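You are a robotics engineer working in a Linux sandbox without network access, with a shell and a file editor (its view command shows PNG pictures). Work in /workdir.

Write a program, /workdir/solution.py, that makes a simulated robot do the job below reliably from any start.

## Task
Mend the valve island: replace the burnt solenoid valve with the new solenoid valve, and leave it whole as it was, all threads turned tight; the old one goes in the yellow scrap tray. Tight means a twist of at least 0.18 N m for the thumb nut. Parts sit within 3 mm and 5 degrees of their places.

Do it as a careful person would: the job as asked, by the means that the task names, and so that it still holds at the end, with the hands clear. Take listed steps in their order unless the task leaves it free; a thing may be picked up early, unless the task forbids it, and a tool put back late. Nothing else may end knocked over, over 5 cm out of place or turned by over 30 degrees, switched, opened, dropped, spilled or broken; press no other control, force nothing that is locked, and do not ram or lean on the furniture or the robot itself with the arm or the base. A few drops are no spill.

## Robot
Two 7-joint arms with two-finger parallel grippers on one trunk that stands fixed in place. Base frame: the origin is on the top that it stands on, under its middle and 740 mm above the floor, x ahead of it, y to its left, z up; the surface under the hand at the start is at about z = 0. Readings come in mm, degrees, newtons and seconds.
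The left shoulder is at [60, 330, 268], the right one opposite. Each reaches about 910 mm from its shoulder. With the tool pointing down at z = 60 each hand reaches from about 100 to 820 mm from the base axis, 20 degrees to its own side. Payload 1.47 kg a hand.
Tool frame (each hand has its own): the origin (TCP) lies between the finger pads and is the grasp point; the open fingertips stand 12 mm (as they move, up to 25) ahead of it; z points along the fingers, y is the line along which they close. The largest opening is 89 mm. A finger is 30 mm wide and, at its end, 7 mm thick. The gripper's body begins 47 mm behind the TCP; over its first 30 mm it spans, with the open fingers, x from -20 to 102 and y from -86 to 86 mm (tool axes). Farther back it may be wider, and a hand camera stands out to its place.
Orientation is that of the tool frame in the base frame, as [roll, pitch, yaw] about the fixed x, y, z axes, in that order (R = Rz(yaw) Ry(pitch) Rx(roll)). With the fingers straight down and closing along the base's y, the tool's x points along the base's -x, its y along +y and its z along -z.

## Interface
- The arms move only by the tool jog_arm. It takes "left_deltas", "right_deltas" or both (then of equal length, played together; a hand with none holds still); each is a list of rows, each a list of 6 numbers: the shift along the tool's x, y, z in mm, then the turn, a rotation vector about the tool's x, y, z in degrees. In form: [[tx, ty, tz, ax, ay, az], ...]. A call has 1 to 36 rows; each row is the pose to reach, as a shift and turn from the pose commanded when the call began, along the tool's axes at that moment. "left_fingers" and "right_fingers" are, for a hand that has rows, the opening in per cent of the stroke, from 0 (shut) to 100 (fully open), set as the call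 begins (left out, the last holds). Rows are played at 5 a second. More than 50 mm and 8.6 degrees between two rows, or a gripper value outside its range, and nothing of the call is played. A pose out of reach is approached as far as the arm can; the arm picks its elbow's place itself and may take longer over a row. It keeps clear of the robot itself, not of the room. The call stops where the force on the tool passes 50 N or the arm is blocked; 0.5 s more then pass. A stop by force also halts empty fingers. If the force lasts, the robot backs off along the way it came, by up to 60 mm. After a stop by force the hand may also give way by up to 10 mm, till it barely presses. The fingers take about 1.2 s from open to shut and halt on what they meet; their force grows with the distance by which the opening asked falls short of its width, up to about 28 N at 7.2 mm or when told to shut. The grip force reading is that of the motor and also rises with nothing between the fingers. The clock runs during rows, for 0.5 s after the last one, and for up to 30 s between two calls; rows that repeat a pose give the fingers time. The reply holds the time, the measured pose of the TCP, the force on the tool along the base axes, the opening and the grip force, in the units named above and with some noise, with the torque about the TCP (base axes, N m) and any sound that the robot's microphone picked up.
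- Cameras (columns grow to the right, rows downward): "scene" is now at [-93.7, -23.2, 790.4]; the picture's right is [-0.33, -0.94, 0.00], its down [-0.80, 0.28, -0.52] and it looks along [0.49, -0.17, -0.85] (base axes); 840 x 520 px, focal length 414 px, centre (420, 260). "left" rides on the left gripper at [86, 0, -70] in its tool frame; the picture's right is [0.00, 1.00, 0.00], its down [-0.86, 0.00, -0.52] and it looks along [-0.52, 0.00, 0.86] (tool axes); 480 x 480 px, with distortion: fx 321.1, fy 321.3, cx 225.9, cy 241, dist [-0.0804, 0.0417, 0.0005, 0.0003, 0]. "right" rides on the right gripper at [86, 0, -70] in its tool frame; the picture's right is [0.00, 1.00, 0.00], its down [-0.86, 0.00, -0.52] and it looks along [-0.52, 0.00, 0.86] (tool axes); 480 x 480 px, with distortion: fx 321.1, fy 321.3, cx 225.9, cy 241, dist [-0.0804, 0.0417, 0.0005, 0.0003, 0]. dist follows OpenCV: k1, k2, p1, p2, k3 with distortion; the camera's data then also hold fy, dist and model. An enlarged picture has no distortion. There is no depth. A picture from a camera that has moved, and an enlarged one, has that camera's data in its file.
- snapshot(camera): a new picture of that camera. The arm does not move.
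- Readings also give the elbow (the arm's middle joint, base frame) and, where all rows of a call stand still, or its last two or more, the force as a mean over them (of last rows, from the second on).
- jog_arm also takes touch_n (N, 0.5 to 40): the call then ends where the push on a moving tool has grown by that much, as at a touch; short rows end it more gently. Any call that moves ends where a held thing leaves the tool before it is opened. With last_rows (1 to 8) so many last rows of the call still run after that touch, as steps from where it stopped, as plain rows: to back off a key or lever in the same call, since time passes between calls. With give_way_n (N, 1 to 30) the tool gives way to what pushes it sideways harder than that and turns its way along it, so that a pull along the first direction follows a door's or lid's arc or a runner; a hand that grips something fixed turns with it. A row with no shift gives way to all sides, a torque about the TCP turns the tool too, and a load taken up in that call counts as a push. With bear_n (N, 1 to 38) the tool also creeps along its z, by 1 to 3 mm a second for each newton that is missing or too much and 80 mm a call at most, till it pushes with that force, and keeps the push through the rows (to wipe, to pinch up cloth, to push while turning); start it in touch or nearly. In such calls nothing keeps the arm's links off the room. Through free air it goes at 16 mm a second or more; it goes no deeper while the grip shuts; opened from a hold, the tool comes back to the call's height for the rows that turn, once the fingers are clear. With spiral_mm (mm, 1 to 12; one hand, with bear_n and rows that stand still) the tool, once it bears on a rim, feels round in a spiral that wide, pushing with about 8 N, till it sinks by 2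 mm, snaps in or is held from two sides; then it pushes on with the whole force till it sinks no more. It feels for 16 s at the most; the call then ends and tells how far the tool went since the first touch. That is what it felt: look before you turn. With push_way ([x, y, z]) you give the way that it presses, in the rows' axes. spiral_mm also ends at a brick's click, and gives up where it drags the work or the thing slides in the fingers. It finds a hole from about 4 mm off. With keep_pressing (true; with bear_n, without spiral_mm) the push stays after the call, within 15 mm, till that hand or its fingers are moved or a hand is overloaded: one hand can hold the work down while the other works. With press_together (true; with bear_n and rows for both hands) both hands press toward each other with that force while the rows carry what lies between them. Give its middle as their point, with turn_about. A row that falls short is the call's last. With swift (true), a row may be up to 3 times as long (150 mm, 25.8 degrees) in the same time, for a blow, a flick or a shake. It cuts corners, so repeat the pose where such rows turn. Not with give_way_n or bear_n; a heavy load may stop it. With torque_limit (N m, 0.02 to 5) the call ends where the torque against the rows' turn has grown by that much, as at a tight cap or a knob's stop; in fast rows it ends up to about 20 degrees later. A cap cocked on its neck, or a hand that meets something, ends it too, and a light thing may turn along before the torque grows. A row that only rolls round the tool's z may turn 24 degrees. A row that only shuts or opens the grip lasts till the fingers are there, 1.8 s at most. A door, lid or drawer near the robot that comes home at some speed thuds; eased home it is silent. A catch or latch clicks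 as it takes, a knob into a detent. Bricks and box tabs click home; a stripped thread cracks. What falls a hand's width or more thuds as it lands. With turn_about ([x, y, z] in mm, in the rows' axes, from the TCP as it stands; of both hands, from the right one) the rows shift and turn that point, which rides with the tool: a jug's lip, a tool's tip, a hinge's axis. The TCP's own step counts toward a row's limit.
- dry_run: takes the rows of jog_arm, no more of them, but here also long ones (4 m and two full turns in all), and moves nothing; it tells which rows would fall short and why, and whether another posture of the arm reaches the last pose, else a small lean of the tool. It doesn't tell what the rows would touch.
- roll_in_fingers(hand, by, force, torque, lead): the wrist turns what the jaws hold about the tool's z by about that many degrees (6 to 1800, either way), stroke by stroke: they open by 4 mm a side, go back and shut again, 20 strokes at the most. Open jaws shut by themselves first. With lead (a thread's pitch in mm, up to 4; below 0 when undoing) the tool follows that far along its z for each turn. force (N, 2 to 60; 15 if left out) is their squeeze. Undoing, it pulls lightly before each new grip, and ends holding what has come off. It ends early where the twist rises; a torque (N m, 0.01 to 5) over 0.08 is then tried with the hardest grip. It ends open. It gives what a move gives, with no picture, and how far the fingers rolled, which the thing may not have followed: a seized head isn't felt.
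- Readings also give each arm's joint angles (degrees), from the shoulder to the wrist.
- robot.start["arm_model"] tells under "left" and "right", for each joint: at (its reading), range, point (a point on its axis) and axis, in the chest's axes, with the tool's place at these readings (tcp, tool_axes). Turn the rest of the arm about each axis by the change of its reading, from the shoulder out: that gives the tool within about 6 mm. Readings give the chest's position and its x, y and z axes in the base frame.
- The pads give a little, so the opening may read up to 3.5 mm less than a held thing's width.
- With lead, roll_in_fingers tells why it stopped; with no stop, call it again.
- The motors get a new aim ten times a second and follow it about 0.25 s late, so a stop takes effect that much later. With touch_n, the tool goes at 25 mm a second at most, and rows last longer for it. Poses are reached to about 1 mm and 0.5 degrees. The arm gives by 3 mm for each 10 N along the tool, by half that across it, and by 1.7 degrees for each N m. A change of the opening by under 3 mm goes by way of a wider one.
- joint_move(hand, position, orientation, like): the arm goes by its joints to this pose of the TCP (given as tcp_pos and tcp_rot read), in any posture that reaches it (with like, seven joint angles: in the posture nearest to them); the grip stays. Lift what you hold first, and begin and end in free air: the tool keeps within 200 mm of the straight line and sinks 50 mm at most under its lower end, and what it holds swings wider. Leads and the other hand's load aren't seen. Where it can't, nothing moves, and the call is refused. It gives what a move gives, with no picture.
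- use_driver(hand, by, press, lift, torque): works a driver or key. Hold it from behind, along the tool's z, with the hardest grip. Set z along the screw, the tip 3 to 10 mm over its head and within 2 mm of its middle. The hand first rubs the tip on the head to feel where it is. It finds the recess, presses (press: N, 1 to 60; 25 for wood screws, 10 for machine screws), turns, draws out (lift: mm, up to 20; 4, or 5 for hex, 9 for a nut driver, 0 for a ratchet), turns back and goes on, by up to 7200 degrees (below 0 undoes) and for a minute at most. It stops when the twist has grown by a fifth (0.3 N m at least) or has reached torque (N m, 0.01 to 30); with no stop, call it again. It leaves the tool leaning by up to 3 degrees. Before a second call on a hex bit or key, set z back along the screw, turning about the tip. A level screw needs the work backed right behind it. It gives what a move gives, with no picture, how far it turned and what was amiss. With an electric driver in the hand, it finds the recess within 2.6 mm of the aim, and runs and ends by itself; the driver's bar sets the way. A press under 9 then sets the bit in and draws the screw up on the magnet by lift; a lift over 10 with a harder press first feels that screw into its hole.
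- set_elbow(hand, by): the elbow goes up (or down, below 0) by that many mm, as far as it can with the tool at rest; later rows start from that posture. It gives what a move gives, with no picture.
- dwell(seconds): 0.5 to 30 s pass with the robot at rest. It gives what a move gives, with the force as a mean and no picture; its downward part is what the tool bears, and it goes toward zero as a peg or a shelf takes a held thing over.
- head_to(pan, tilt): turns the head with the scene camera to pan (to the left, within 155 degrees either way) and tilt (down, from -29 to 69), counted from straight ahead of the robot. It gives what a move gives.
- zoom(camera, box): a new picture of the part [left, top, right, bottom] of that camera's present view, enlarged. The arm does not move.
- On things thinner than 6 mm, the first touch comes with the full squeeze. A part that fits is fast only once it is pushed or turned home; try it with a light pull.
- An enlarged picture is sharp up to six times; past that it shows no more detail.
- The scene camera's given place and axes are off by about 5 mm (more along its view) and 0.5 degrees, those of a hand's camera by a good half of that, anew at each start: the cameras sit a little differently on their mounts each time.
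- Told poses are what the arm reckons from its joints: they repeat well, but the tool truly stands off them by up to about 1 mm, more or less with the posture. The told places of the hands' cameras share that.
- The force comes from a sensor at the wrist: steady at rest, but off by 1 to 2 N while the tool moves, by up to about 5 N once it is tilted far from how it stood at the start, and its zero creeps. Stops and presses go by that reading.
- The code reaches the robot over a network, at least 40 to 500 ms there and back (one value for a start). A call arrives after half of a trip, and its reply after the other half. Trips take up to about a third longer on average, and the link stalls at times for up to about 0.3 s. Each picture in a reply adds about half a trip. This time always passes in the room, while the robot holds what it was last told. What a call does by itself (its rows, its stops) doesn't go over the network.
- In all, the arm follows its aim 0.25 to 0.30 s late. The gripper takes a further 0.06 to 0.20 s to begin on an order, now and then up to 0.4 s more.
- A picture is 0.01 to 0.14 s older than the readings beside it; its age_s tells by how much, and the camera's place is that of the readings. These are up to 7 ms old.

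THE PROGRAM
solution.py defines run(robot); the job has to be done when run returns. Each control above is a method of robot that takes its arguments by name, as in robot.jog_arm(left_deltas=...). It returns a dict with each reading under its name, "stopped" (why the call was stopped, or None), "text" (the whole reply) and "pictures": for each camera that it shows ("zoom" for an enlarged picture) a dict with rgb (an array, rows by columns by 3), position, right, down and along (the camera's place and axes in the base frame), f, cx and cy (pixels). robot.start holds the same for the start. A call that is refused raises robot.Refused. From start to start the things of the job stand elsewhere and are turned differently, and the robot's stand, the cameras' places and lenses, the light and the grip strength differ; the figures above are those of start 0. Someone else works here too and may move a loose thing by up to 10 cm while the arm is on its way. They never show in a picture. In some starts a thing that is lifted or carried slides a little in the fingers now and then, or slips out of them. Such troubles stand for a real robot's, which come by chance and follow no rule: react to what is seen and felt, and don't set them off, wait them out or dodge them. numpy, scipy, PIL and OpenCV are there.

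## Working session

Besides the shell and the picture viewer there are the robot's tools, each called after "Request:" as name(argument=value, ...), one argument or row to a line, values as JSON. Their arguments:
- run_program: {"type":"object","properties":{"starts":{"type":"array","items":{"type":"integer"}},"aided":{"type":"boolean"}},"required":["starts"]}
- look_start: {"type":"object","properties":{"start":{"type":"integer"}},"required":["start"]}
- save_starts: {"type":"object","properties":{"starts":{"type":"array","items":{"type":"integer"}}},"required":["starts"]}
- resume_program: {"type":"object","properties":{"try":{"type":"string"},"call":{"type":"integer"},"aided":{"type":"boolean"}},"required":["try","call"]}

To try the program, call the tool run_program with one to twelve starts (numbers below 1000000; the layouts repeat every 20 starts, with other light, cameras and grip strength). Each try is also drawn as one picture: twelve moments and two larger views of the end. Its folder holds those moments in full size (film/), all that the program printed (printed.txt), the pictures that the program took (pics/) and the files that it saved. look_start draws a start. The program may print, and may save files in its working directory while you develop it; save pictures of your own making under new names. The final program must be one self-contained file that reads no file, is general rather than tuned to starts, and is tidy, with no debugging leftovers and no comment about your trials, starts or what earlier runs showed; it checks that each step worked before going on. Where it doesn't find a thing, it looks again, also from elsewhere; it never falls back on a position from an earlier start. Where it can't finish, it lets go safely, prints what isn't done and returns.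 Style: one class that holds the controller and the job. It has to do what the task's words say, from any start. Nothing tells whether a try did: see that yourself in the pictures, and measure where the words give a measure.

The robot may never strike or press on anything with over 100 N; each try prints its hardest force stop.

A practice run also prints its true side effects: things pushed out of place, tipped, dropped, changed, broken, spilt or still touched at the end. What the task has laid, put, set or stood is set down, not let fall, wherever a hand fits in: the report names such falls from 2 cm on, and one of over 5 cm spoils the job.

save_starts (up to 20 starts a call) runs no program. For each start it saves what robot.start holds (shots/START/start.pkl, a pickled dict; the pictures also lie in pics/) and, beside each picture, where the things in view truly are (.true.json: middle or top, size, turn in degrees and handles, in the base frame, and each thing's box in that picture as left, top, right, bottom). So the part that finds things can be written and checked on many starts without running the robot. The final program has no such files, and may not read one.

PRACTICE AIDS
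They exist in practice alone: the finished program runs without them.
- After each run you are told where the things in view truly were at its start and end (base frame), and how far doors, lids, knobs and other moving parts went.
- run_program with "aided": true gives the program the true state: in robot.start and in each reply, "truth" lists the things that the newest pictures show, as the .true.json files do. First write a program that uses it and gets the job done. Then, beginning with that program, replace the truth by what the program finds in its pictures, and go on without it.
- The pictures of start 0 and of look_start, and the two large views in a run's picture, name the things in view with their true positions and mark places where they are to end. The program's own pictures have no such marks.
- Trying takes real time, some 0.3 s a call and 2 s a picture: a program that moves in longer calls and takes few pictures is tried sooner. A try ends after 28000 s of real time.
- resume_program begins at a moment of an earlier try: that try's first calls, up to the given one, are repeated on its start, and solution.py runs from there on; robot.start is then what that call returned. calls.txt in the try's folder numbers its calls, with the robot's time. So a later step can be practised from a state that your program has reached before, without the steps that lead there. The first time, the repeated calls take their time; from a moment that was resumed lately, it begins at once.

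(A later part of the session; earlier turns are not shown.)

```bash
cd /workdir && cat src/e_job*
```

```text
    # ------------------------------------------------------------------ choosing a grip

    @staticmethod
    def upright_hold(name, turn, lean=0):
        """The tool's pose in a part's frame for its usual grip: turned about the upright, and leaning with the camera up."""
        return frame(z=GRIPS[name][0] - 14, rz=turn) @ frame(ry=-lean) @ frame(z=14) @ DOWN

    @staticmethod
    def spare_depth(tool, opening):
        """How far the tool may go on along its fingers before the hand is about to touch the table."""
        return (lowest(tool, gripper(opening)) - 1.5) / -tool[2, 2] if tool[2, 2] < -0.45 else -999.0

    @staticmethod
    def pinched(name, hold):
        """From where to where a part reaches between the pads, with the fingertips at a pose in its frame."""
        pads = apply(hold, np.mgrid[-15:16:3, 0:1, -40:1:4].reshape(3, -1).T)[:, None]
        low, high, across = SOLIDS[name][:, 0], SOLIDS[name][:, 1], np.abs(hold[:3, 1]) > 0.5
        between = np.all((pads > low) & (pads < high) | across, axis=2).any(0)
        reach = (SOLIDS[name][between | (np.arange(len(low)) == 0)] - hold[:3, 3]) @ hold[:3, 1]
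        return reach.min(), reach.max()

    def holds(self, name, pose):
        """Ways to hold a part that lies so: (cost, the tool's pose in the part's frame, width, is it the usual grip).

        The other grips cost the more, the less they bite and the more tipped they have to leave the part.
        """
        leans = (0, 8, -8, 15) if name in VALVES else (0,)
        for turn, lean in itertools.product(range(0, 360, 90 if name in NUTS else 180), leans):
            hold = self.upright_hold(name, turn, lean)
            if tilt(pose) < 35 and self.spare_depth(pose @ hold, GRIPS[name][1]) > -1:
                yield abs(lean) / 8, hold, GRIPS[name][1], True
        middle = frame(*SOLIDS[name][0].mean(0)) @ max(FACES, key=lambda face: (pose @ face)[2, 2])
        offsets = [(along, 0) for along in (-55, 55, 0)] if name in LONG else [(0, shift) for shift in range(-9, 10, 3)]
        for turn, lean, (along, shift) in itertools.product(range(0, 360, 90), range(-30, 61, 15), offsets):
            tips = middle @ frame(rz=turn) @ frame(along, ry=-lean) @ frame(shift) @ DOWN
            low, high = self.pinched(name, tips @ frame(z=3))
            width = high - low
            hold = tips @ frame(y=(low + high) / 2, z=-tip_reach(width))
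            for rest in sorted(RESTS[name], key=tilt) if width < 60 else []:
                most = min(10, self.spare_depth(pose @ hold, width), self.spare_depth(rest @ hold, width))
                for depth in np.arange(most, -3, -5):
                    cost = 10 + tilt(rest) / 4 - min(depth, 15 - abs(shift), 6) - depth / 10 + abs(lean) / 15
                    yield cost + 5 * (name in LONG and not along), hold @ frame(z=depth), width, False
                if most > -3:
                    break

    def grasps(self, name, hands, least):
        """The ways in which these hands can take a loose part with a least clearance, best first.

        Each is (hand, hold, width, how much wider to open, can the part be fitted as so held).
        """
        pose, queue = self.lies[name], []
        for (cost, hold, width, usual), hand in itertools.product(self.holds(name, pose), hands):
            fit = usual and hand == self.worker and (
                name in NUTS or self.posture(hand, self.homes[name] @ hold) is not None)
            if not fit:
                cost += 15 + norm(pose[:3, 3] - self.base(hand)) / 100 + 5 * (hand != self.worker)
            queue.append((cost, len(queue), None, hand, hold, width, fit))
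        heapq.heapify(queue)
        while queue:
            cost, index, room, hand, hold, width, fit = heapq.heappop(queue)
            if room is not None:
                yield hand, hold, width, 10 + min(room, 12), fit
            elif (room := self.room_to_grip(hand, pose @ hold, width + 10, name)) > least:
                heapq.heappush(queue, (cost + max(0, 12 - room), index, room, hand, hold, width, fit))

    # ------------------------------------------------------------------ handling

    def use(self, hand):
        """Go on with a hand; the one used till now is parked if it is the other."""
        if hand != self.hand:
            self.park(self.hand)
            self.hand = hand

    def approach(self, name, least):
        """Bring a hand over a loose part, for the best grip that it can get to. Returns that way to take it, or None."""
        for hand, hold, width, gap, fit in itertools.islice(self.grasps(name, HANDS, least), 40):
            hover = backed(self.lies[name] @ hold, HOVER)
            if self.room_to_grip(hand, hover, 89, name) > 6:
                self.use(hand)
                if self.reach(hover):
                    return hold, width, gap, fit
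        return None

    def nudge(self, name):
        """Draw a part out into the open, with the shut fingertips pressing lightly on top of it."""
        points = apply(self.lies[name], extent(name))
        shifts = [apply(frame(rz=turn), [length, 0, 0]) for turn in range(0, 360, 30) for length in (15, 30, 45)]
        shift = max(shifts, key=lambda shift: min(self.gaps(points + shift, other).min() + self.gaps(points + shift / 2, other).min()
                                                  for other in self.lies if other != name))
        body = apply(self.lies[name], SHAPES[name][name == "bar"][1])
        tools = [(hand, frame(*body[:, :2].mean(0), body[:, 2].max(), rz=turn) @ frame(ry=-lean) @ frame(z=tip_reach(0)) @ DOWN)
                 for hand in (self.worker, OTHER[self.worker]) for lean in (0, 20) for turn in range(0, 360, 30)]
        rooms = [min(10, *(self.room_to_grip(hand, frame(*way) @ tool, 0, name) for way in (0 * shift, shift)))
                 for hand, tool in tools]
        hand, tool = tools[np.argmax(rooms)]
        if max(rooms) < 0:
            raise RuntimeError(f"no hand can get at the {name}")
        self.use(hand)
        self.fingers(0)
        self.travel(raised(tool, HOVER))
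        if self.feel(8 - HOVER, 3, 5) or self.feel(-16, 2):
            self.play(self.line(frame(*shift) @ self.aim[hand], 3), bear_n=4)
        self.move(backed(self.aim[hand], HOVER))
        self.fingers(89)

    def close_on(self, name, hold, width, gap):
        """From above, go down round a part and grip it. Tells whether it is held."""
        grasp = self.lies[name] @ hold
        self.move(backed(grasp, HOVER), opening=width + gap)
        if not self.feel(-HOVER, 6, 5):
            self.fingers(0)
            if abs(self.read("opening") - width) < 3.6:
                del self.lies[name]
                self.note_held(name, width, grasp, hold)
                return True
            self.fingers(width + gap)
        self.move(backed(grasp, HOVER))
        return False

    def note_held(self, name, width, grasp, hold):
        """The fingers centre a part, but along their faces it stays where it was."""
        offset = unframe(inv(self.tool()) @ grasp) * [1, 0, 1, 0, 1, 0]
        self.held, self.width = name, width
        self.grip = self.seems = frame(*offset) @ inv(hold)
        view = self.look(name, self.tool() @ self.grip, 15)
        seems, score = self.sight(view, 1 if self.hand == self.worker else 4, self.grip)
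        if score > LIKELY:
            self.seems = seems

    def pick(self, name):
        """Take a loose part up. Tells whether it can be fitted as it is held."""
        points, least = corners(SHAPES[name]), 0
        for _ in range(12):
            way = self.approach(name, least)
            if way is None:
                self.nudge(name)
                least = 0
            else:
                believed = self.lies[name]
                view = self.look(name, believed, 25)
                pose, score = self.fit_flat([view], SHAPES[name], [believed], (12, 8, 4, 2.5, 1.5, 0.8))[0]
                if score > LIKELY:
                    self.lies[name] = pose
                    if norm(apply(pose, points) - apply(believed, points), axis=1).max() > 9:
                        continue
                    if self.close_on(name, *way[:3]):
                        self.move(backed(self.aim[self.hand], 25))
                        return way[3]
                least += 4
            self.search(name)
        raise RuntimeError(f"the {name} cannot be gripped")

    def sight(self, view, scale, start):
        """The held part's pose in the tool's frame as a view shows it, and how well, if it is so many mm off a start."""
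        tool = self.tool()
        reaches = [reach for reach in (12, 8, 4, 2.5, 1.5, 0.8) if reach <= 3 * scale]
        pose, score = self.fit_pose([view], SHAPES[self.held], tool @ start, tool @ PADS,
                                    np.array([0.5, 0.5, 1, 0, 0.8, 0]) * scale, reaches)
        shift = unframe(inv(tool @ PADS) @ pose @ inv(start) @ PADS) * [1, 0, 1, 0, 1, 0]
        return PADS @ frame(*shift) @ inv(PADS) @ start, score

    def regard(self):
        """Look at the held part, and allow for it if it has slid in the fingers."""
        view = self.look(self.held, self.tool() @ self.grip, 15)
        sights = [self.sight(view, scale, self.seems) for scale in (1, 4)]
        if max(score for _, score in sights) < LIKELY + 0.1:
            view = self.look(self.held, self.tool() @ frame(z=20) @ self.grip, 40)
            sights += [self.sight(view, 4, PADS @ frame(z=z, ry=ry) @ inv(PADS) @ self.seems)
                       for z in range(0, 41, 10) for ry in range(-45, 46, 15)]
        seems, score = max(sights, key=lambda sight: sight[1] + 0.1 * (sight is sights[0]))
        before, after = (apply(inv(self.mount[self.hand]) @ pose, corners(SHAPES[self.held])) for pose in (self.seems, seems))
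        if score > LIKELY and np.median(norm(np.cross(before, after), axis=1) / norm(before, axis=1)) > 0.7:
            slide = seems @ inv(self.seems)
            self.grip, self.seems = slide @ self.grip, seems
            if norm(unframe(inv(PADS) @ slide @ PADS)) > 10:
                raise InterruptedError(f"The {self.held} has slid far in the fingers.")

    def height_over(self, pose):
        return (self.tool() @ self.grip)[2, 3] - pose[2, 3]

    def release(self, gap, pose):
        """Open the fingers, and draw them up off the part, which lies at a pose."""
        name, self.held = self.held, None
        self.lies[name] = pose
        self.fingers(self.width + gap)
        self.move(backed(self.aim[self.hand], HOVER))

    def set_down(self, pose, leeway=8.0):
        """Lay the held part at a pose, by touch. Tells whether it could be reached, and was free within a leeway."""
        if not self.reach(raised(pose, 40) @ inv(self.grip)):
            return False
        self.regard()
        self.move(raised(pose, 40) @ inv(self.grip))
        if not (self.feel(-26, 5, 5) or self.feel(-24, 3)) or self.height_over(pose) > leeway:
            self.move(raised(self.aim[self.hand], 15))
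            return False
        self.release(12, pose)
        return True

    def best_rest(self):
        """The most upright way in which the part can be laid down as it is held."""
        return max(RESTS[self.held], key=lambda rest: min(self.spare_depth(rest @ inv(self.grip), self.width), -4) - tilt(rest) / 90)

    def bare_places(self, name):
        """Places with enough bare table round them for a part that lies along the island, nearest first."""
        free = self.bare.copy()
        for other in self.lies:
            free &= self.gaps(self.cells, other) > (35 if other == "new valve" else 5)
        length = np.ptp(corners(SHAPES[name]), axis=0).max()
        size = (np.array([length, 20 if name in LONG else length]) + 50) // 20 * 2 + 1
        free = cv2.erode(free.astype(np.uint8), np.ones(size.astype(int), np.uint8), borderValue=0) > 0
        places = self.cells[free & (norm(self.cells - self.base(self.worker), axis=-1) > 235)]
        return places[np.argsort(norm(places - self.tool()[:3, 3], axis=1))]

    def put_aside(self):
        """Lay the held part, as upright as may be, at the nearest place where the working hand can take it again."""
        name, rest = self.held, self.best_rest()
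        holds = sorted(self.holds(name, rest), key=lambda hold: hold[0])[:2]
        yaws = bearing(self.island[:3, 0]) + np.array((0, 180) if name in LONG else (0, 180, 90, 270, 45, 135, 225, 315))
        tried = []
        for place, yaw in itertools.product(self.bare_places(name)[::3], yaws):
            pose = frame(*place, rz=yaw) @ rest
            if (len(tried) < 5 and all(norm(place - other) > 50 for other in tried)
                    and self.room_to_grip(self.hand, pose @ inv(self.grip), self.width + 14, name) > 18
                    and any(self.room_to_grip(self.worker, pose @ hold, width + 14, name) > 18 for _, hold, width, _ in holds)):
                if self.set_down(pose, 8 + 8 * len(tried)):
                    return
                tried.append(place)
        raise RuntimeError(f"there is no room for the {name}")

    def pass_over(self):
        """Let the other hand take the part from the one that holds it still. Tells whether it has."""
        name, giver, grip, held_width = self.held, self.hand, self.grip, self.width
        self.held, self.lies[name], self.hand = None, self.tool() @ grip, OTHER[giver]
        for _, hold, width, _, _ in itertools.islice(self.grasps(name, [self.hand], 0), 3):
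            if self.reach(backed(self.lies[name] @ hold, HOVER)) and self.close_on(name, hold, width, 26):
                pose, self.hand, self.width, taken_width = self.tool() @ self.grip, giver, held_width, self.width
                self.release(26, pose)
                self.use(OTHER[giver])
                self.held, self.width = name, taken_width
                del self.lies[name]
                return True
        self.use(giver)
        self.held = name
        del self.lies[name]
        return False

    def hand_over(self):
        """Roll the held bridge or bar a quarter turn toward upright, by way of the other hand."""
        name, rest = self.held, self.best_rest()
        roll = np.degrees(np.arctan2(rest[2, 1], rest[2, 2]))
        toward = np.sign(self.base()[1])
        for x, z, y, yaw in itertools.product((330, 260, 400), (130, 190), (0, -80, 80), (0, 180, 30, 210, -30, 150)):
            pose = frame(x, y, z, rz=yaw) @ frame(rx=roll - np.copysign(50, roll))
            tool = pose @ inv(self.grip)
            if tool[1, 2] * toward < 0 and self.room(tool) > 30 and self.reach(tool):
                self.regard()
                if self.pass_over():
                    return
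        raise RuntimeError(f"the {name} cannot be passed to the other hand")

    def rearrange(self):
        """Lay the held part down so that it can be gripped better, and see how it has come to lie."""
        name = self.held
        if name in LONG and tilt(self.best_rest()) > 45:
            self.hand_over()
        self.put_aside()
        self.search(name)

    def recover(self, name):
        """After a mishap: lay the part aside if it is still held and comes free, else let it be; then see how it lies."""
        if self.held and not self.feel(30, 15, 5):
            self.put_aside()
        else:
            if self.held:
                self.held, self.lies[name] = None, self.tool() @ self.grip
            self.fingers(min(89, max(self.width, self.read("opening")) + 7))
            self.feel(30, 15, 5)
        self.fingers(89)
        self.search(name)

    def carry(self, name, deliver):
        """Take a part and deliver it; if it gets away, find it and take it anew."""
        astray = False
        for _ in range(16):
            try:
                if astray:
                    self.recover(name)
                    astray = False
                if self.seated(name, self.lies[name]):
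                    self.unscrew(name) if name in NUTS else self.pull_out(name)
                elif deliver == self.put_aside and np.allclose(self.lies[name][2], (0, 0, 1, 0), atol=0.01):
                    return
                elif not self.pick(name):
                    self.rearrange()
                    continue
                return deliver()
            except InterruptedError as trouble:
                print(trouble)
                astray = True
        raise RuntimeError(f"the {name} cannot be carried")

    # ------------------------------------------------------------------ work on the island

    def grip_seated(self, name, turn):
        hold = self.upright_hold(name, turn)
        for _ in range(3):
            self.travel(raised(self.lies[name] @ hold, HOVER))
            if self.close_on(name, hold, GRIPS[name][1], 7):
                return
        raise RuntimeError(f"the {name} cannot be gripped in its seat")

    def pull_out(self, name):
        """Draw a part straight up out of its seat."""
        facing = bearing(self.lies[name][:3, 0]) - self.azimuth(self.lies[name])
        self.grip_seated(name, 0 if abs(wrap(facing)) < 90 else 180)
        if self.feel(GRIPS[name][2] + 12, 35, 5):
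            raise RuntimeError(f"the {name} does not come out")
        self.move(raised(self.aim[self.hand], max(0.0, 95 - self.height_over(self.island))))
        self.regard()

    def enter(self, home, rest, force):
        """Feel the held part into its seat and push it down to a height. Tells the force while it hung free."""
        entry = GRIPS[self.held][2]
        over = max(entry + 8, 96 - home[2, 3])
        self.travel(raised(home, over) @ inv(self.grip))
        for attempt in range(5):
            self.regard()
            self.move(raised(home, over) @ inv(self.grip))
            slack = self.read("ft_force")[2]
            if not self.feel(entry + 3 - over, 5, 5):
                self.feel(-entry - 5, 4)
            if attempt and abs(self.height_over(home) - entry) < 4:
                down = inv(self.aim[self.hand])[:3, :3] @ [0, 0, -1]
                self.play([self.aim[self.hand]] * 2, bear_n=8, spiral_mm=2 + attempt, push_way=down.tolist())
            if self.height_over(home) < entry + 2:
                self.feel(rest - self.height_over(home) - force / 2.5, force)
            if self.height_over(home) < rest + 3.5:
                return slack
            if self.feel(over - self.height_over(home), 20, 5):
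                break
        raise InterruptedError(f"The {self.held} does not go into its seat.")

    def plug_in(self):
        """Push the held valve or bridge home, and try it with a light pull."""
        name, home = self.held, self.homes[self.held]
        for force in (20, 26, 32):
            slack = self.enter(home, 0, force)
            seated = raised(self.aim[self.hand], self.tool()[2, 3] - self.aim[self.hand][2, 3])
            if any(self.weigh(raised(seated, by)) < slack - 3 for by in (1.2, 2.1, 3)):
                self.weigh(raised(seated, -2))
                return self.release(7, home)
        raise RuntimeError(f"the {name} does not snap home")

    def lay_bar(self):
        self.enter(self.homes["bar"], 0, 6)
        self.release(7, self.homes["bar"])

    def scrap(self):
        """Set the held valve down in the middle of the tray."""
        for _ in range(4):
            tray = self.lies["tray"]
            poses = [tray @ frame(z=TRAY_FLOOR, rz=turn) for turn in range(0, 360, 30)]
            pose = max(poses, key=lambda pose: min(15, self.room(raised(pose, 20) @ inv(self.grip))))
            self.travel(raised(pose, 100) @ inv(self.grip))
            seen, score = self.fit_flat([self.look("tray", tray, 30)], SHAPES["tray"], [tray], (20, 12, 6, 4))[0]
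            if score < LIKELY:
                self.search("tray")
                continue
            self.lies["tray"] = seen
            if self.set_down(seen @ inv(tray) @ pose):
                return
        raise RuntimeError("the burnt valve cannot be set down in the tray")

    # ------------------------------------------------------------------ the thumb nuts

    def stroke_ends(self, name):
        """The least and the greatest heading for turning a nut at which opening fingers miss the post beside it."""
        azimuth = self.azimuth(self.homes[name])
        post = bearing(self.island[:3, :3] @ [-17 * np.sign(HOMES[name][0, 3]), 20, 0])
        return [next(azimuth + sense * turn for turn in range(WRIST_TURN - 4, 60, -2)
                     if not 32 < abs(wrap(2 * (azimuth + sense * turn + 90 - post))) < 94) for sense in (-1, 1)]

    def roll(self, name, start, end, rise, step=23.0):
        """The tool's poses on a nut's axis from one heading to another, so far over the usual height."""
        place = self.homes[name][:3, 3] + [0, 0, TURNING_HEIGHT + rise]
        return [frame(*place, rz=heading) @ DOWN for heading in np.linspace(start, end, int(abs(end - start) / step) + 2)]

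    def heading(self, name):
        azimuth = self.azimuth(self.homes[name])
        return azimuth + wrap(bearing(self.aim[self.hand][:3, 0]) - azimuth)

    def wind_back(self, name, end, rise=0.0):
        """Open the fingers and turn the wrist to a heading, high enough to pass the post."""
        rows = self.roll(name, self.heading(name), end, max(rise, 3.5)) + self.roll(name, end, end, rise)[:1]
        if not self.play([self.aim[self.hand]] + rows, GRIPS[name][1] + 7):
            raise InterruptedError("The hand met something on its way.")

    def stroke(self, name, start, end, rise, step, limit):
        """Take a fresh grip on a nut and turn it. Tells whether the twist rose to the limit."""
        self.wind_back(name, start)
        stopped = not self.play([self.aim[self.hand]] + self.roll(name, start, end, rise, step), 0, torque_limit=limit)
        if abs(self.read("opening") - GRIPS[name][1]) > 3.6:
            raise InterruptedError(f"The {name} is not between the fingers.")
        return stopped

    def unscrew(self, name):
        """Turn a nut off, stroke by stroke, till a light pull lifts it."""
        low, high = self.stroke_ends(name)
        lead, risen = PITCH * (high - low) / 360, (self.lies[name] - self.homes[name])[2, 3]
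        self.grip_seated(name, low - bearing(self.lies[name][:3, 0]))
        self.held, self.lies[name] = None, self.homes[name]
        self.wind_back(name, low)
        slack = self.weigh(self.aim[self.hand])
        for _ in range(18):
            if self.stroke(name, low, high, lead, 23, 1.5):
                raise RuntimeError(f"the {name} does not turn")
            risen += lead
            if risen > THREAD and self.weigh(raised(self.aim[self.hand], 3)) > slack - 3 and not self.feel(16, 8, 4):
                del self.lies[name]
                self.note_held(name, GRIPS[name][1], self.tool(), self.upright_hold(name, 0))
                return self.move(raised(self.aim[self.hand], 12))
        raise RuntimeError(f"the {name} does not come off")

    def screw_on(self):
        """Set the held nut on its stud and turn it down till it is tight."""
        name, home = self.held, self.homes[self.held]
        low, high = self.stroke_ends(name)
        self.enter(frame(*home[:3, 3], rz=high - bearing(inv(self.grip)[:3, 0])), THREAD, 6)
        self.held, self.lies[name], sunk = None, home, 0.0
        for _ in range(16):
            stopped = self.stroke(name, high, low, -0.7 if sunk else -1.5, 23, 0.1)
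            sunk += PITCH * (high - self.heading(name)) / 360
            if stopped and self.stroke(name, high, high - 60, 0, 3, TIGHT):
                if sunk < THREAD - 2:
                    raise InterruptedError(f"The {name} jams before it is down.")
                self.stroke(name, high, high - 60, 0, 3, FIRM)
                return self.wind_back(name, self.heading(name), HOVER / 2)
        raise RuntimeError(f"the {name} does not get tight")

    # ------------------------------------------------------------------ the job

    def let_go(self):
        """Set down what is held, at a bare place or else where the hand is, and draw the open hand up."""
        try:
            if self.held:
                self.put_aside()
        except (RuntimeError, InterruptedError) as trouble:
            print(trouble)
        if self.held:
            self.held = None
            self.feel(-self.tool()[2, 3], 4, 5)
        self.fingers(min(89.0, self.read("opening") + 8))
        self.play(self.line(raised(self.aim[self.hand], max(0.0, 220 - self.aim[self.hand][2, 3]))))

    def steps(self):
        return [("look round", self.survey),
                ("take the contact bridge off", lambda: self.carry("bridge", self.put_aside)),
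                ("take the nut at A off", lambda: self.carry(NUTS[0], self.put_aside)),
                ("take the nut at E off", lambda: self.carry(NUTS[1], self.put_aside)),
                ("take the clamp bar off", lambda: self.carry("bar", self.put_aside)),
                ("find the burnt valve", self.find_burnt_valve),
                ("put the burnt valve in the tray", lambda: self.carry("burnt valve", self.scrap)),
                ("plug the new valve in", lambda: self.carry("new valve", self.plug_in)),
                ("lay the clamp bar on", lambda: self.carry("bar", self.lay_bar)),
                ("tighten the nut at A", lambda: self.carry(NUTS[0], self.screw_on)),
                ("tighten the nut at E", lambda: self.carry(NUTS[1], self.screw_on)),
                ("plug the contact bridge on", lambda: self.carry("bridge", self.plug_in))]

    def mend(self):
        steps = self.steps()
        for index, (words, step) in enumerate(steps):
            try:
                step()
            except (RuntimeError, InterruptedError, self.robot.Refused) as trouble:
                print(f"Stopped: {str(trouble).rstrip('.')}. Not done: {'; '.join(words for words, _ in steps[index:])}.")
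                break
            print("Done:", words)
        self.let_go()


def run(robot):
    ValveIslandMender(robot).mend()
```

```bash
cd /workdir && cat src/z_dev.py tmp/x_drop.py tmp/t23.py tmp/ed.py tmp/sum.sh tmp/rec.sh tmp/last.sh tmp/l.sh; ls runs
```

```text
# ================= development wrapper (not part of the final program)
import pickle, re, sys, time, traceback
np.set_printoptions(precision=2, suppress=True, linewidth=200)
TRUE = {"bridge": "contact bridge", "bar": "clamp bar", "new valve": "new solenoid valve", "burnt valve": "burnt solenoid valve",
        NUTS[0]: "thumb nut", NUTS[1]: "thumb nut", "tray": "scrap tray", "island": "clamp bar"}
QUIET = ("<module>", "run", "mend", "<lambda>", "play", "carry", "run_path", "_run_module_code", "_run_code", "_run_module_as_main", "go", "<genexpr>", "call", "<listcomp>")


class Dev(ValveIslandMender):
    n = 0
    def __init__(s, robot):
        s.log = open("log.txt", "w", buffering=1); s.last_pic = None; s.k = 0; s.mute = 0; s.cpu = time.process_time()
        super().__init__(robot)
    def loc(s, pose):
        u = inv(s.island) @ pose
        return f"{u[:3, 3].round(1)} h{bearing(u[:3, 0]):.1f} t{np.degrees(np.arccos(min(1, abs(u[2, 2])))):.1f}"
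    def part(s, pose):
        u = inv(s.island) @ pose
        return f"{u[:3, 3].round(1)} x{u[:3, 0].round(2)} z{u[:3, 2].round(2)}"
    def call(s, control, **a):
        who = "/".join(dict.fromkeys(f.name for f in traceback.extract_stack()[:-1] if f.name not in QUIET))
        s.n += 1
        cpu = time.process_time() - s.cpu
        if cpu > 3: s.log.write(f"     cpu {cpu:.1f}\n")
        try:
            r = super().call(control, **a)
        except Exception as e:
            s.log.write(f"#{s.n} {who} {control} REFUSED {e}\n"); s.cpu = time.process_time(); raise
        if control in ("zoom", "snapshot"):
            p = dict(next(iter(r["pictures"].values()))); c = a["camera"]
            p.update(tool=s.tool(c) if c in HANDS else None, opening=s.reading.get(c + "_opening"), mount=s.mount[c], truth=r.get("truth"),
                     lies=dict(s.lies), held=s.held, grip=s.grip, island=s.island)
            s.last_pic = p; s.k = 0
            ok, p2 = cv2.imencode(".png", p["rgb"]); pickle.dump({**p, "rgb": p2}, open(f"v{s.n:03d}.pkl", "wb"))
            s.log.write(f"#{s.n} {who} {c} {a.get('box')}\n")
        else:
            extra = " | ".join(l for l in r["text"].split("\n") if l and not l.startswith(("left_", "right_", "clock", "chest", "head", "truth")) and "allow a turn" not in l)
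            extra = re.sub(r"stopped in row (\d+) \([a-z]+ hand\): the (force|torque)[^|]*", r"STOP\1 \2 ", extra)
            tr = [t for t in r.get("truth") or [] if t["name"] == TRUE.get(s.held)]
            if tr and s.held:
                c = corners(SHAPES[s.held]); mid = apply(s.tool() @ s.grip, (c.min(0) + c.max(0)) / 2)
                t = min(tr, key=lambda t: norm(t["centre"] - mid)); extra = f"held{(s.tool()[:3, :3].T @ (t['centre'] - mid)).round(0)} tilt{t['tilt']} " + extra
            if "stroke" in who and "torque_limit" in a:
                extra += " yaw " + str([t["yaw"] for t in r.get("truth") or [] if t["name"] == "thumb nut" and norm(t["centre"][:2] - s.tool()[:2, 3]) < 20]) + f" grip {s.read('grip_force')}"
            o = {k.split("_")[-1] if "fingers" in k else k: (round(v, 2) if isinstance(v, float) else v) for k, v in a.items() if "deltas" not in k and k not in ("position", "orientation", "like", "hand", "push_way")}
            s.log.write(f"#{s.n} t{r['clock']:.0f} {who} {s.hand[0]} {o or ''} {s.loc(s.tool())} F{(s.island[:3, :3].T @ s.read('ft_force')).round(1)} Tz{s.read('ft_torque')[2]} op{s.read('opening')} {extra[:170]}\n")
        s.cpu = time.process_time()
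        return r
    def note(s, view, shape, guess, pose, score, kind):
        if s.mute: return
        name = next((k for k, v in SHAPES.items() if v is shape), "?")
        t = [t for t in (s.last_pic or {}).get("truth") or [] if t["name"] == TRUE.get(name)]
        c = corners(shape); mid = apply(pose, (c.min(0) + c.max(0)) / 2) if name != "island" else apply(pose, [0, 0, 69])
        err = ""
        if t:
            t = min(t, key=lambda t: norm(mid - t["centre"])); err = f" err{(s.island[:3, :3].T @ (mid - t['centre'])).round(1)} truetilt{t['tilt']}"
        s.log.write(f"     {kind} {name} {score:.2f} d{unframe(inv(guess) @ pose).round(1)} at {s.part(pose)}{err}\n")
        s.k += 1
        if s.k == 1 or score > s.best:
            s.best = score
            im = s.last_pic["rgb"][:, :, ::-1].copy()
            e = s.edges(view, shape, pose, 1.2); px = s.project(view, apply(inv(view["camera"]) @ pose, e["places"]))
            for q, c, m in zip(px, e["clear"], e["miss"]):
                cv2.circle(im, (int(q[0] * 16), int(q[1] * 16)), 20, (0, 255, 0) if c > .5 and abs(m) < .64 else (255, 0, 255), -1, cv2.LINE_AA, 4)
            cv2.putText(im, f"{s.n} {name} {score:.2f}", (5, 20), 0, .6, (0, 0, 255), 2); cv2.imwrite(f"f{s.n:03d}.jpg", im)
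    def muted(s, f, *a):
        s.mute += 1
        try: return f(*a)
        finally: s.mute -= 1
    def fit_flat(s, views, shape, guesses, *a):
        r = s.muted(super().fit_flat, views, shape, guesses, *a); s.note(views[-1], shape, guesses[0], *r[0], "flat"); return r
    def fit_pose(s, views, shape, guess, *a):
        r = super().fit_pose(views, shape, guess, *a); s.note(views[-1], shape, guess, *r, "pose"); return r
    def identify(s, name, views, rests, guess, *a):
        r = s.muted(super().identify, name, views, rests, guess, *a); s.note(views[-1], SHAPES[name], guess, *r, f"ident{len(views)}"); return r
    def calibrate(s):
        super().calibrate(); s.log.write(f"     mount {unframe(s.mount[s.hand])} island {unframe(s.island)}\n")
    def approach(s, name, least):
        r = super().approach(name, least)
        if r is None: s.log.write(f"     grasp {name} NONE\n"); return r
        s.log.write(f"     grasp {name} {s.hand} hold{r[0][:3, 3].round(1)} z{r[0][:3, 2].round(2)} y{r[0][:3, 1].round(2)} w{r[1]:.0f} gap{r[2]:.0f} fit {r[3]}\n"); return r
    def regard(s):
        g = s.grip; super().regard()
        s.log.write(f"     regard {s.held} {'SLID ' + str(unframe(s.grip @ inv(g))) if s.grip is not g else 'still'}\n")
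    def search(s, name):
        super().search(name); s.log.write(f"     FOUND {name} {s.part(s.lies[name])}\n")
    SKIP = 0
    def steps(s):
        def wrapped(i, step):
            def go():
                state = {k: v for k, v in s.__dict__.items() if k not in ("robot", "log", "last_pic", "reading", "cpu")}
                state["start"] = {k: v for k, v in s.robot.start.items() if k not in ("pictures", "truth")}
                state["was"] = {k: v for k, v in s.reading.items() if k not in ("pictures", "truth", "text")}
                pickle.dump(state, open(f"state{i}.pkl", "wb")); s.log.write(f"STEP {i} after call {s.n}\n")
                s.step = i
                try: step()
                except Exception as e:
                    s.log.write("FAILED " + repr(e) + " " + " ".join(f"{f.name}:{f.lineno}" for f in traceback.extract_tb(e.__traceback__)) + "\n")
                    state.update({k: v for k, v in s.__dict__.items() if k in state}, was={k: v for k, v in s.reading.items() if k not in ("pictures", "truth", "text")})
                    pickle.dump(state, open("state99.pkl", "wb")); raise
            return go
        return [(w, wrapped(i, f)) for i, (w, f) in enumerate(super().steps())][s.SKIP:]
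    def resume(s, blob, skip):
        import base64, zlib
        state = pickle.loads(zlib.decompress(base64.b64decode(blob)))
        class Proxy:
            def __getattr__(p, k, r=s.robot): return getattr(r, k)
        s.robot = Proxy(); s.robot.start = state.pop("start"); s.reading = {**state.pop("was"), **s.reading}; s.__dict__.update(state); s.SKIP = skip


RESUME = None


def run(robot):
    if RESUME:
        robot.start.setdefault("pictures", {})
    import builtins
    globals()["print"] = lambda *a: None if a[0] == "Done:" else builtins.print(*a)
    d = Dev(robot)
    if RESUME:
        d.resume(*RESUME)
    d.mend()


DevBase = Dev
class Dev(DevBase):
    """practice only: lets parts go at random moments to exercise the recovery"""
    SALT, CHANCE, ONLY = 2, 0.45, None
    plan = None
    def carry(s, name, deliver):
        if not hasattr(s, "rng"):
            s.rng = np.random.default_rng([s.SALT, int(abs(s.mount["scene"][0, 3]) * 100)])
        want = s.rng.random() < s.CHANCE and (s.ONLY is None or s.step in s.ONLY)
        s.plan = s.rng.choice([0.25, 0.5, 0.75, 1.0]) if want else None
        return super().carry(name, deliver)
    def swing(s, goal, angles):
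        if s.held and s.plan:
            share, s.plan = s.plan, None
            a = s.read("joint angles") * (1 - share) + angles * share
            super().swing(goal if share == 1 else s.links(s.hand, a)[0], a)
            s.log.write(f"     DROP {s.held} at {s.part(s.tool() @ s.grip)}\n"); print("drop", s.step, s.held)
            s.call("jog_arm", **s.rows([s.aim[s.hand]] * 2), **{s.hand + "_fingers": float(min(100, (s.width + 5) / 0.9))})
            s.call("jog_arm", **s.rows([s.aim[s.hand]]), **{s.hand + "_fingers": 0})
            s.check_held()
        return super().swing(goal, angles)
exec(open('/workdir/tmp/st.py').read())
class Sim(ValveIslandMender):
    def move(s,goal,*a,**k): s.put(goal,s.posture(s.hand,goal,s.read('joint angles')),'move')
    def swing(s,goal,angles): s.put(goal,angles,'swing'); return True
    def put(s,goal,a,w):
        s.aim[s.hand]=goal; s.reading[s.hand+'_joint angles']=a; s.reading[s.hand+'_tcp_pos']=goal[:3,3]; s.reading[s.hand+'_tcp_rot']=Rotation.from_matrix(goal[:3,:3]).as_euler('xyz',degrees=True)
        print('   ',w,s.hand,(inv(s.island)@goal)[:3,3].round(),'lean',round(180-tilt(goal)),'h',round(bearing((inv(s.island)@goal)[:3,0])))
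    def regard(s): pass
    def feel(s,by,*a): s.move(backed(s.aim[s.hand],max(by,-47) if by<-40 else by*.7)); return by>-25
    def fingers(s,o): s.reading[s.hand+'_opening']=o
    def play(s,poses,*a,**k): s.move(poses[-1]); return True
def sim(run):
    s=state(run,99); s.__class__=Sim; s.cells=s.cells[:,:48]; s.bare=s.bare[:,:48]; print(run); return s
if __name__=='__main__':
    for run in ('027_start10','027_start4'):
        s=sim(run); t=time.time(); s.put_aside(); print(time.time()-t)
    s=state('027_start6',99); print(s.clearance_from_robot(s.hand,s.read('joint angles')))
    for run,name in (('027_start7','bar'),('027_start11',NUTS[0])):
        s=sim(run); print((inv(s.island)@s.lies[name])[:3,3]); t=time.time(); s.nudge(name); print(time.time()-t)
def sub(f,a,b):
    f='/workdir/src/'+f; s=open(f).read(); assert s.count(a)==1,(f,a,s.count(a)); open(f,'w').write(s.replace(a,b))
def redef(f,name,new):
    import re
    f='/workdir/src/'+f; s=open(f).read()
    m=re.search(r'^(    @staticmethod\n)?    def '+name+r'\(.*?(?=^    def |^    @|^    # ---|^def |\Z)',s,re.S|re.M); assert m,name
    open(f,'w').write(s[:m.start()]+(new.strip('\n')+'\n\n' if new else '')+s[m.end():])
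#!/bin/bash
# short digest of runs
for R in "$@"; do echo "== $R $(grep -v '^Done' $R/printed.txt | tr '\n' ';' | cut -c1-400)"
grep -E "SLID|spiral|REFUSED|thud|crack|slipped|out of reach|left the tool|/search|limit': 0.(25|42)" $R/log.txt | sed -E "s/\{'torque_limit': ([0-9.]+), 'fingers': 0\}.*(Tz[^ ]*) (op[^ ]*)/\1 \2/; s/ t[0-9]+ / /" | cut -c1-${W:-170} | awk '/search/{n++; if(n>3) next} {print}'
grep -oE "held\[[^]]*\] tilt[0-9]+" $R/log.txt | tr -d '[].' | sed 's/held//; s/tilt//' | awk '{for(i=1;i<=4;i++){a=$i<0?-$i:$i; if(a>m[i])m[i]=a}} END{print "   max held err",m[1],m[2],m[3],"tilt",m[4]}'
done
#!/bin/bash
# digest of recoveries
for R in "$@"; do echo "== $R"; awk '/^STEP/{on=0; st=$2} /DROP|recover/{if(!on) print "-- step " st; on=1} on' runs/$R/log.txt | grep -E "^--|DROP|FOUND|grasp |FAILED|SLID|REFUSED|stops so far.*STOP|pass_over/close_on/fingers|ident3" | sed -E 's/\[ +/[/g; s/  +/ /g; s/ d\[[^]]*\] at \[[^]]*\] x\[[^]]*\] z\[[^]]*\]//; s/ y\[[^]]*\]//; s/ x\[[^]]*\]//' | cut -c1-${W:-130}; done
#!/bin/bash
# digest since the last drop
for R in "$@"; do echo "== $R"; awk '/DROP/{buf=""} {buf=buf"\n"$0} END{print buf}' runs/$R/log.txt | grep -E "DROP|FOUND|grasp |FAILED|SLID|REFUSED|out of reach|ident3|flat|close_on/(feel|fingers)|set_down/feel.*STOP" | sed -E 's/\[ +/[/g; s/  +/ /g; s/ d\[[^]]*\] at \[[^]]*\] x\[[^]]*\] z\[[^]]*\]//; s/ x\[[^]]*\]//; s/ t[0-9]+ / /; s/ F\[[^]]*\] Tz[^ ]*//; s/[a-z_]*\/([a-z_]*\/[a-z_]*) /\1 /' | cut -c1-${W:-150} | head -${N:-24}; done
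#!/bin/bash
# l.sh RUN from to
awk -v a=$2 -v b=$3 '/^#/{n=substr($1,2)+0} n>=a && n<=b' runs/$1/log.txt | grep -v wind_back | sed -E 's/ t[0-9]+ / /; s/\[ +/[/g; s/  +/ /g' | cut -c1-${W:-190}
002_start0
003_start0
004_start0
005_start0
006_start0
007_start0
008_start0
009_start0
010_start0
011_start0
012_start0
013_start0
014_start12
014_start21
014_start3
014_start4
014_start7
014_start9
015_start9
016_start0
017_start0
018_start0
019_start1
019_start11
019_start4
019_start8
020_start12
020_start13
020_start18
020_start2
020_start3
020_start6
020_start7
020_start9
021_start9
022_start10
022_start13
022_start14
022_start15
022_start16
022_start17
022_start19
022_start27
022_start29
022_start33
022_start47
022_start9
023_start0
023_start12
023_start17
023_start9
024_start0
025_start12
025_start17
025_start27
025_start33
025_start7
025_start9
026_start0
026_start1
026_start12
026_start2
026_start3
026_start33
027_start10
027_start11
027_start4
027_start6
027_start7
027_start8
```

```bash
cd /workdir && tail -25 runs/027_start6/log.txt | cut -c1-330; cat tmp/st.py; grep -n -E "ferry|put_aside|grasp new|FOUND" runs/025_start9/log.txt | cut -c1-200 | head -50
```

```text
#84 recover/search/examine/look right [182, 138, 283, 239]
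#85 t180 recover/search/examine/reach/swing r  [-206.1  -77.9  159.7] h9.1 t20.2 F[ 0.2 -0.2  0.1] Tz-0.02 op88.4 
#86 recover/search/examine/look right [163, 143, 263, 243]
     ident3 nut at A 0.74 d[ -0.   -2.5   0.3   0.    7.  179.9] at [-266.5  -88.2   12.6] x[-0.  0. -1.] z[-0.46  0.89  0.  ] err[-0.6  0.1  0.6] truetilt90
     FOUND nut at A [-266.5  -88.2   12.6] x[-0.  0. -1.] z[-0.46  0.89  0.  ]
     cpu 4.3
#87 t188 pick/approach/reach/swing r  [-279.5  -64.    85.6] h117.3 t30.2 F[-0.1  0.4  0.2] Tz-0.02 op88.4 
     grasp nut at A right hold[-18.2   0.   26.9] z[ 0.87 -0.   -0.5 ] y[-0. -1.  0.] w25 gap22 fit False
#88 pick/look right [147, 131, 300, 284]
     flat nut at A 0.76 d[ 0.  -0.3  0.6 -1.9 -0.   0. ] at [-266.5  -87.5   12.6] x[-0.  0. -1.] z[-0.49  0.87  0.  ] err[-0.9  0.6  0.6] truetilt90
#89 t190 pick/close_on/move r {'fingers': 53.11} [-279.7  -64.3   85.8] h119.2 t30.1 F[-0.   0.3  0. ] Tz-0.01 op47.2 
#90 t194 pick/close_on/feel r {'touch_n': 6} [-279.   -64.2   30.7] h119.2 t30.1 F[ 0.3 -0.1 -0.1] Tz-0.01 op47.2 
#91 t196 pick/close_on/fingers r {'fingers': 0} [-279.1  -64.1   30.8] h119.2 t30.1 F[0.1 0.2 0.2] Tz-0.02 op24.0 
#92 pick/close_on/note_held/look right [151, 248, 291, 388]
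     pose nut at A 0.56 d[ 2.5 -0.1 -3.2 -0.  -0.7 -0. ] at [-264.5  -90.1   10.1] x[-0.01  0.01 -1.  ] z[-0.49  0.87  0.01] err[ 1.1 -1.9 -1.9] truetilt90
#93 t198 pick/move r  [-279.3  -64.    56. ] h119.2 t30.1 F[ 0.1  0.1 -0.3] Tz-0.02 op24.0 held[-1.  0.  1.] tilt90 
     cpu 10.1
#94 t210 rearrange/put_aside/set_down/reach/move r  [-279.4  -64.3  340.9] h119.2 t30.1 F[-0.1 -0.1 -0.6] Tz-0.01 op24.0 held[-1.  0.  1.] tilt90 
#95 t214 rearrange/put_aside/set_down/reach/swing r  [-273.4  155.1  339.5] h45.2 t59.8 F[ 0.5 -0.1 -0.4] Tz0.04 op24.0 held[-1. -1.  1.] tilt0 
#96 t215 rearrange/put_aside/set_down/reach/move r  [-273.9  155.2  269.1] h45.2 t59.9 F[-0.1  0.1 -0.3] Tz-0.01 op24.0 held[-2. -0.  1.] tilt0 right hand out of reach, approached as far as the arm can: row 2 (row 2: the arm would meet the other arm; short by 7.0 mm and 0.0 degrees)
FAILED RuntimeError('the arm cannot reach its goal') go:1452 <lambda>:1332 carry:1491 carry:1168 rearrange:1136 put_aside:1095 set_down:1059 reach:292 move:250 play:237
#97 t217 let_go/put_aside/set_down/reach/move r  [-274.3  155.2  340.5] h45.2 t59.8 F[ 0.3  0.  -0.1] Tz0.03 op24.0 held[-1. -0.  1.] tilt0 
#98 t218 let_go/put_aside/set_down/reach/swing r  [-283.5  145.1  339.9] h45.3 t59.9 F[ 0.4 -0.2 -0.5] Tz0.04 op24.0 held[-1. -1.  1.] tilt0 
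#99 t219 let_go/put_aside/set_down/reach/move r  [-283.7  145.   279.9] h45.3 t59.9 F[ 0.4 -0.2 -0.5] Tz0.06 op24.0 held[-1.  0.  1.] tilt0 right hand out of reach, approached as far as the arm can: row 2 (row 2: the arm would meet the other arm; short by 18.0 mm and 0.0 degrees)
#100 t220 let_go/feel r {'touch_n': 4} [-283.6  145.   280.2] h45.3 t59.9 F[ 0.4  0.1 -0.4] Tz0.03 op24.0 right hand out of reach, approached as far as the arm can: row 1 (row 1: the arm would meet the other arm; short by 4.0 mm and 0.0 degrees)
exec(open('/workdir/tmp/vt.py').read())
import re
def state(run,step):
    s=ValveIslandMender(FakeRobot(0)); st=pickle.load(open(f'/workdir/runs/{run}/state{step}.pkl','rb'))
    s.robot.start=st.pop('start'); s.reading=st.pop('was'); s.__dict__.update(st)
    return s
50:#34 t40 put_aside/set_down/reach/swing r  [-49.4 -80.2 114.7] h-179.8 t0.1 F[ 0.5 -0.1 -0.8] Tz-0.01 op19.8 held[ 0. -0.  0.] tilt0 
51:#35 t41 put_aside/set_down/reach/move r  [-49.4 -81.3  58.6] h-179.8 t0.1 F[ 0.4 -0.4 -0.6] Tz0.0 op19.8 held[-0. -0.  0.] tilt0 
52:#36 put_aside/set_down/regard/look right [0, 0, 480, 480]
56:#37 t42 put_aside/set_down/move r  [-50.  -80.5  52.6] h-179.8 t0.1 F[-0.1 -0.1 -0.7] Tz0.0 op19.8 held[-0. -0.  0.] tilt0 
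57:#38 t44 put_aside/set_down/feel r {'touch_n': 3} [-49.7 -80.1  38.2] h-179.8 t0.1 F[ 0.  -0.6  0.5] Tz0.0 op19.8 held[ 0. -0. -0.] tilt0 STOP10 force 
58:#39 t46 put_aside/set_down/release/fingers r {'fingers': 36.22} [-49.7 -80.1  38.2] h-179.8 t0.1 F[-0.1 -0.3 -0.3] Tz-0.01 op32.0 
59:#40 t47 put_aside/set_down/release/move r  [-49.4 -80.6  93. ] h-179.8 t0.1 F[ 0.4  0.  -0.1] Tz0.0 op32.0 
90:#68 t127 put_aside/set_down/reach/swing r  [-190.2    9.2   94.9] h-179.8 t0.2 F[ 0.3 -0.4 -0.7] Tz0.0 op24.3 held[ 1. -0. -1.] tilt0 
91:#69 t128 put_aside/set_down/reach/move r  [-189.8    9.4   48.1] h-179.8 t0.1 F[ 0.1 -0.4 -1. ] Tz-0.01 op24.3 held[ 0.  0. -0.] tilt0 
92:#70 put_aside/set_down/regard/look right [153, 234, 307, 388]
96:#71 t130 put_aside/set_down/move r  [-189.7    9.    41.7] h-179.8 t0.2 F[ 0.3 -0.3 -0.5] Tz0.0 op24.3 held[-0.  0. -1.] tilt0 
97:#72 t132 put_aside/set_down/feel r {'touch_n': 3} [-190.3   10.    27.4] h-179.8 t0.2 F[ 0.5 -0.4  0.4] Tz0.0 op24.3 held[-0. -0. -1.] tilt0 STOP10 force 
98:#73 t134 put_aside/set_down/release/fingers r {'fingers': 41.78} [-190.3   10.    27.3] h-179.8 t0.2 F[ 0.6  0.  -0.1] Tz0.01 op37.1 
99:#74 t135 put_aside/set_down/release/move r  [-190.     8.9   82. ] h-179.8 t0.1 F[ 0.4 -0.3  0.1] Tz0.01 op37.1 
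131:#103 t218 put_aside/set_down/reach/swing r  [189.9   0.8  70. ] h0.1 t0.1 F[-0.2  0.2 -0.6] Tz0.0 op24.3 held[-0. -0. -0.] tilt0 
132:#104 t219 put_aside/set_down/reach/move r  [189.8   0.7  48. ] h0.2 t0.1 F[ 0.1  0.5 -0.7] Tz0.0 op24.3 held[-1.  0. -1.] tilt0 
133:#105 put_aside/set_down/regard/look right [153, 234, 307, 388]
137:#106 t220 put_aside/set_down/move r  [190.    0.7  42. ] h0.2 t0.1 F[ 0.2 -0.2 -0.2] Tz0.0 op24.3 held[-0. -0. -0.] tilt0 
138:#107 t223 put_aside/set_down/feel r {'touch_n': 3} [190.6   0.8  28. ] h0.2 t0.1 F[ 0.1 -0.4  0.1] Tz-0.01 op24.3 held[-1. -0. -1.] tilt0 STOP10 force 
139:#108 t224 put_aside/set_down/release/fingers r {'fingers': 41.78} [190.6   0.8  27.9] h0.2 t0.1 F[ 0.5 -0.2 -0.4] Tz-0.01 op37.1 
140:#109 t225 put_aside/set_down/release/move r  [190.    0.4  83.1] h0.2 t0.1 F[ 0.1 -0.1 -0.6] Tz-0.01 op37.1 
154:#118 t240 put_aside/set_down/reach/swing r  [ 150.6 -120.3   95. ] h179.8 t0.1 F[ 0.2 -0.1 -2.5] Tz0.0 op12.2 held[ 0. -0. -0.] tilt0 
155:#119 t241 put_aside/set_down/reach/move r  [ 150.1 -119.5   53.4] h179.9 t0.1 F[ 0.3 -0.6 -2. ] Tz0.01 op12.2 held[ 1. -0.  0.] tilt0 
156:#120 put_aside/set_down/regard/look right [0, 0, 480, 480]
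160:#121 t242 put_aside/set_down/move r  [ 150.2 -119.3   47.3] h179.9 t0.1 F[ 0.3 -0.3 -2.3] Tz-0.01 op12.2 held[-0.  0. -0.] tilt0 
161:#122 t244 put_aside/set_down/feel r {'touch_n': 3} [ 150.  -119.6   33.5] h179.9 t0.1 F[-0.1 -0.1 -2.5] Tz0.0 op12.2 held[ 0. -0.  0.] tilt0 STOP10 force 
162:#123 t246 put_aside/set_down/release/fingers r {'fingers': 27.33} [ 150.2 -119.4   33.6] h179.9 t0.1 F[ 0.1 -0.2 -0.4] Tz0.0 op24.3 
163:#124 t247 put_aside/set_down/release/move r  [ 150.4 -119.5   88.1] h179.9 t0.2 F[ 0.1 -0.4 -0.8] Tz0.01 op24.3 
202:     grasp new valve right hold[ 0.   0.2 38.9] z[-0.    0.5  -0.87] y[-1.  0.  0.] w20 gap22 fit False
211:#157 t296 rearrange/put_aside/set_down/reach/swing r  [-300.1  148.2   58.2] h-45.0 t29.8 F[ 0.8 -0.6 -1.7] Tz0.04 op19.8 held[-0. -0.  0.] tilt0 
212:#158 rearrange/put_aside/set_down/regard/look right [101, 178, 361, 438]
216:#159 t298 rearrange/put_aside/set_down/move r  [-300.5  148.8   52.9] h-45.1 t29.9 F[ 0.3  0.  -1.7] Tz0.02 op19.8 held[ 0. -0. -0.] tilt0 
217:#160 t300 rearrange/put_aside/set_down/feel r {'touch_n': 3} [-300.3  149.5   38.6] h-45.1 t29.9 F[ 0.2 -0.4  0. ] Tz0.02 op19.8 held[-0.  0. -0.] tilt0 STOP10 force 
218:#161 t301 rearrange/put_aside/set_down/release/fingers r {'fingers': 36.22} [-300.3  149.6   38.5] h-45.1 t29.9 F[ 0.2  0.1 -1. ] Tz0.03 op32.3 
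219:#162 t302 rearrange/put_aside/set_down/release/move r  [-299.9  148.    93.9] h-45.1 t29.9 F[ 0.1 -0.3 -0.7] Tz0.0 op32.3 
234:     FOUND new valve [-300.3  149.3    0. ] x[0.71 0.7  0.  ] z[0. 0. 1.]
237:     grasp new valve right hold[ 0.   0.  39.5] z[ 0.  0. -1.] y[0. 1. 0.] w56 gap22 fit True
```

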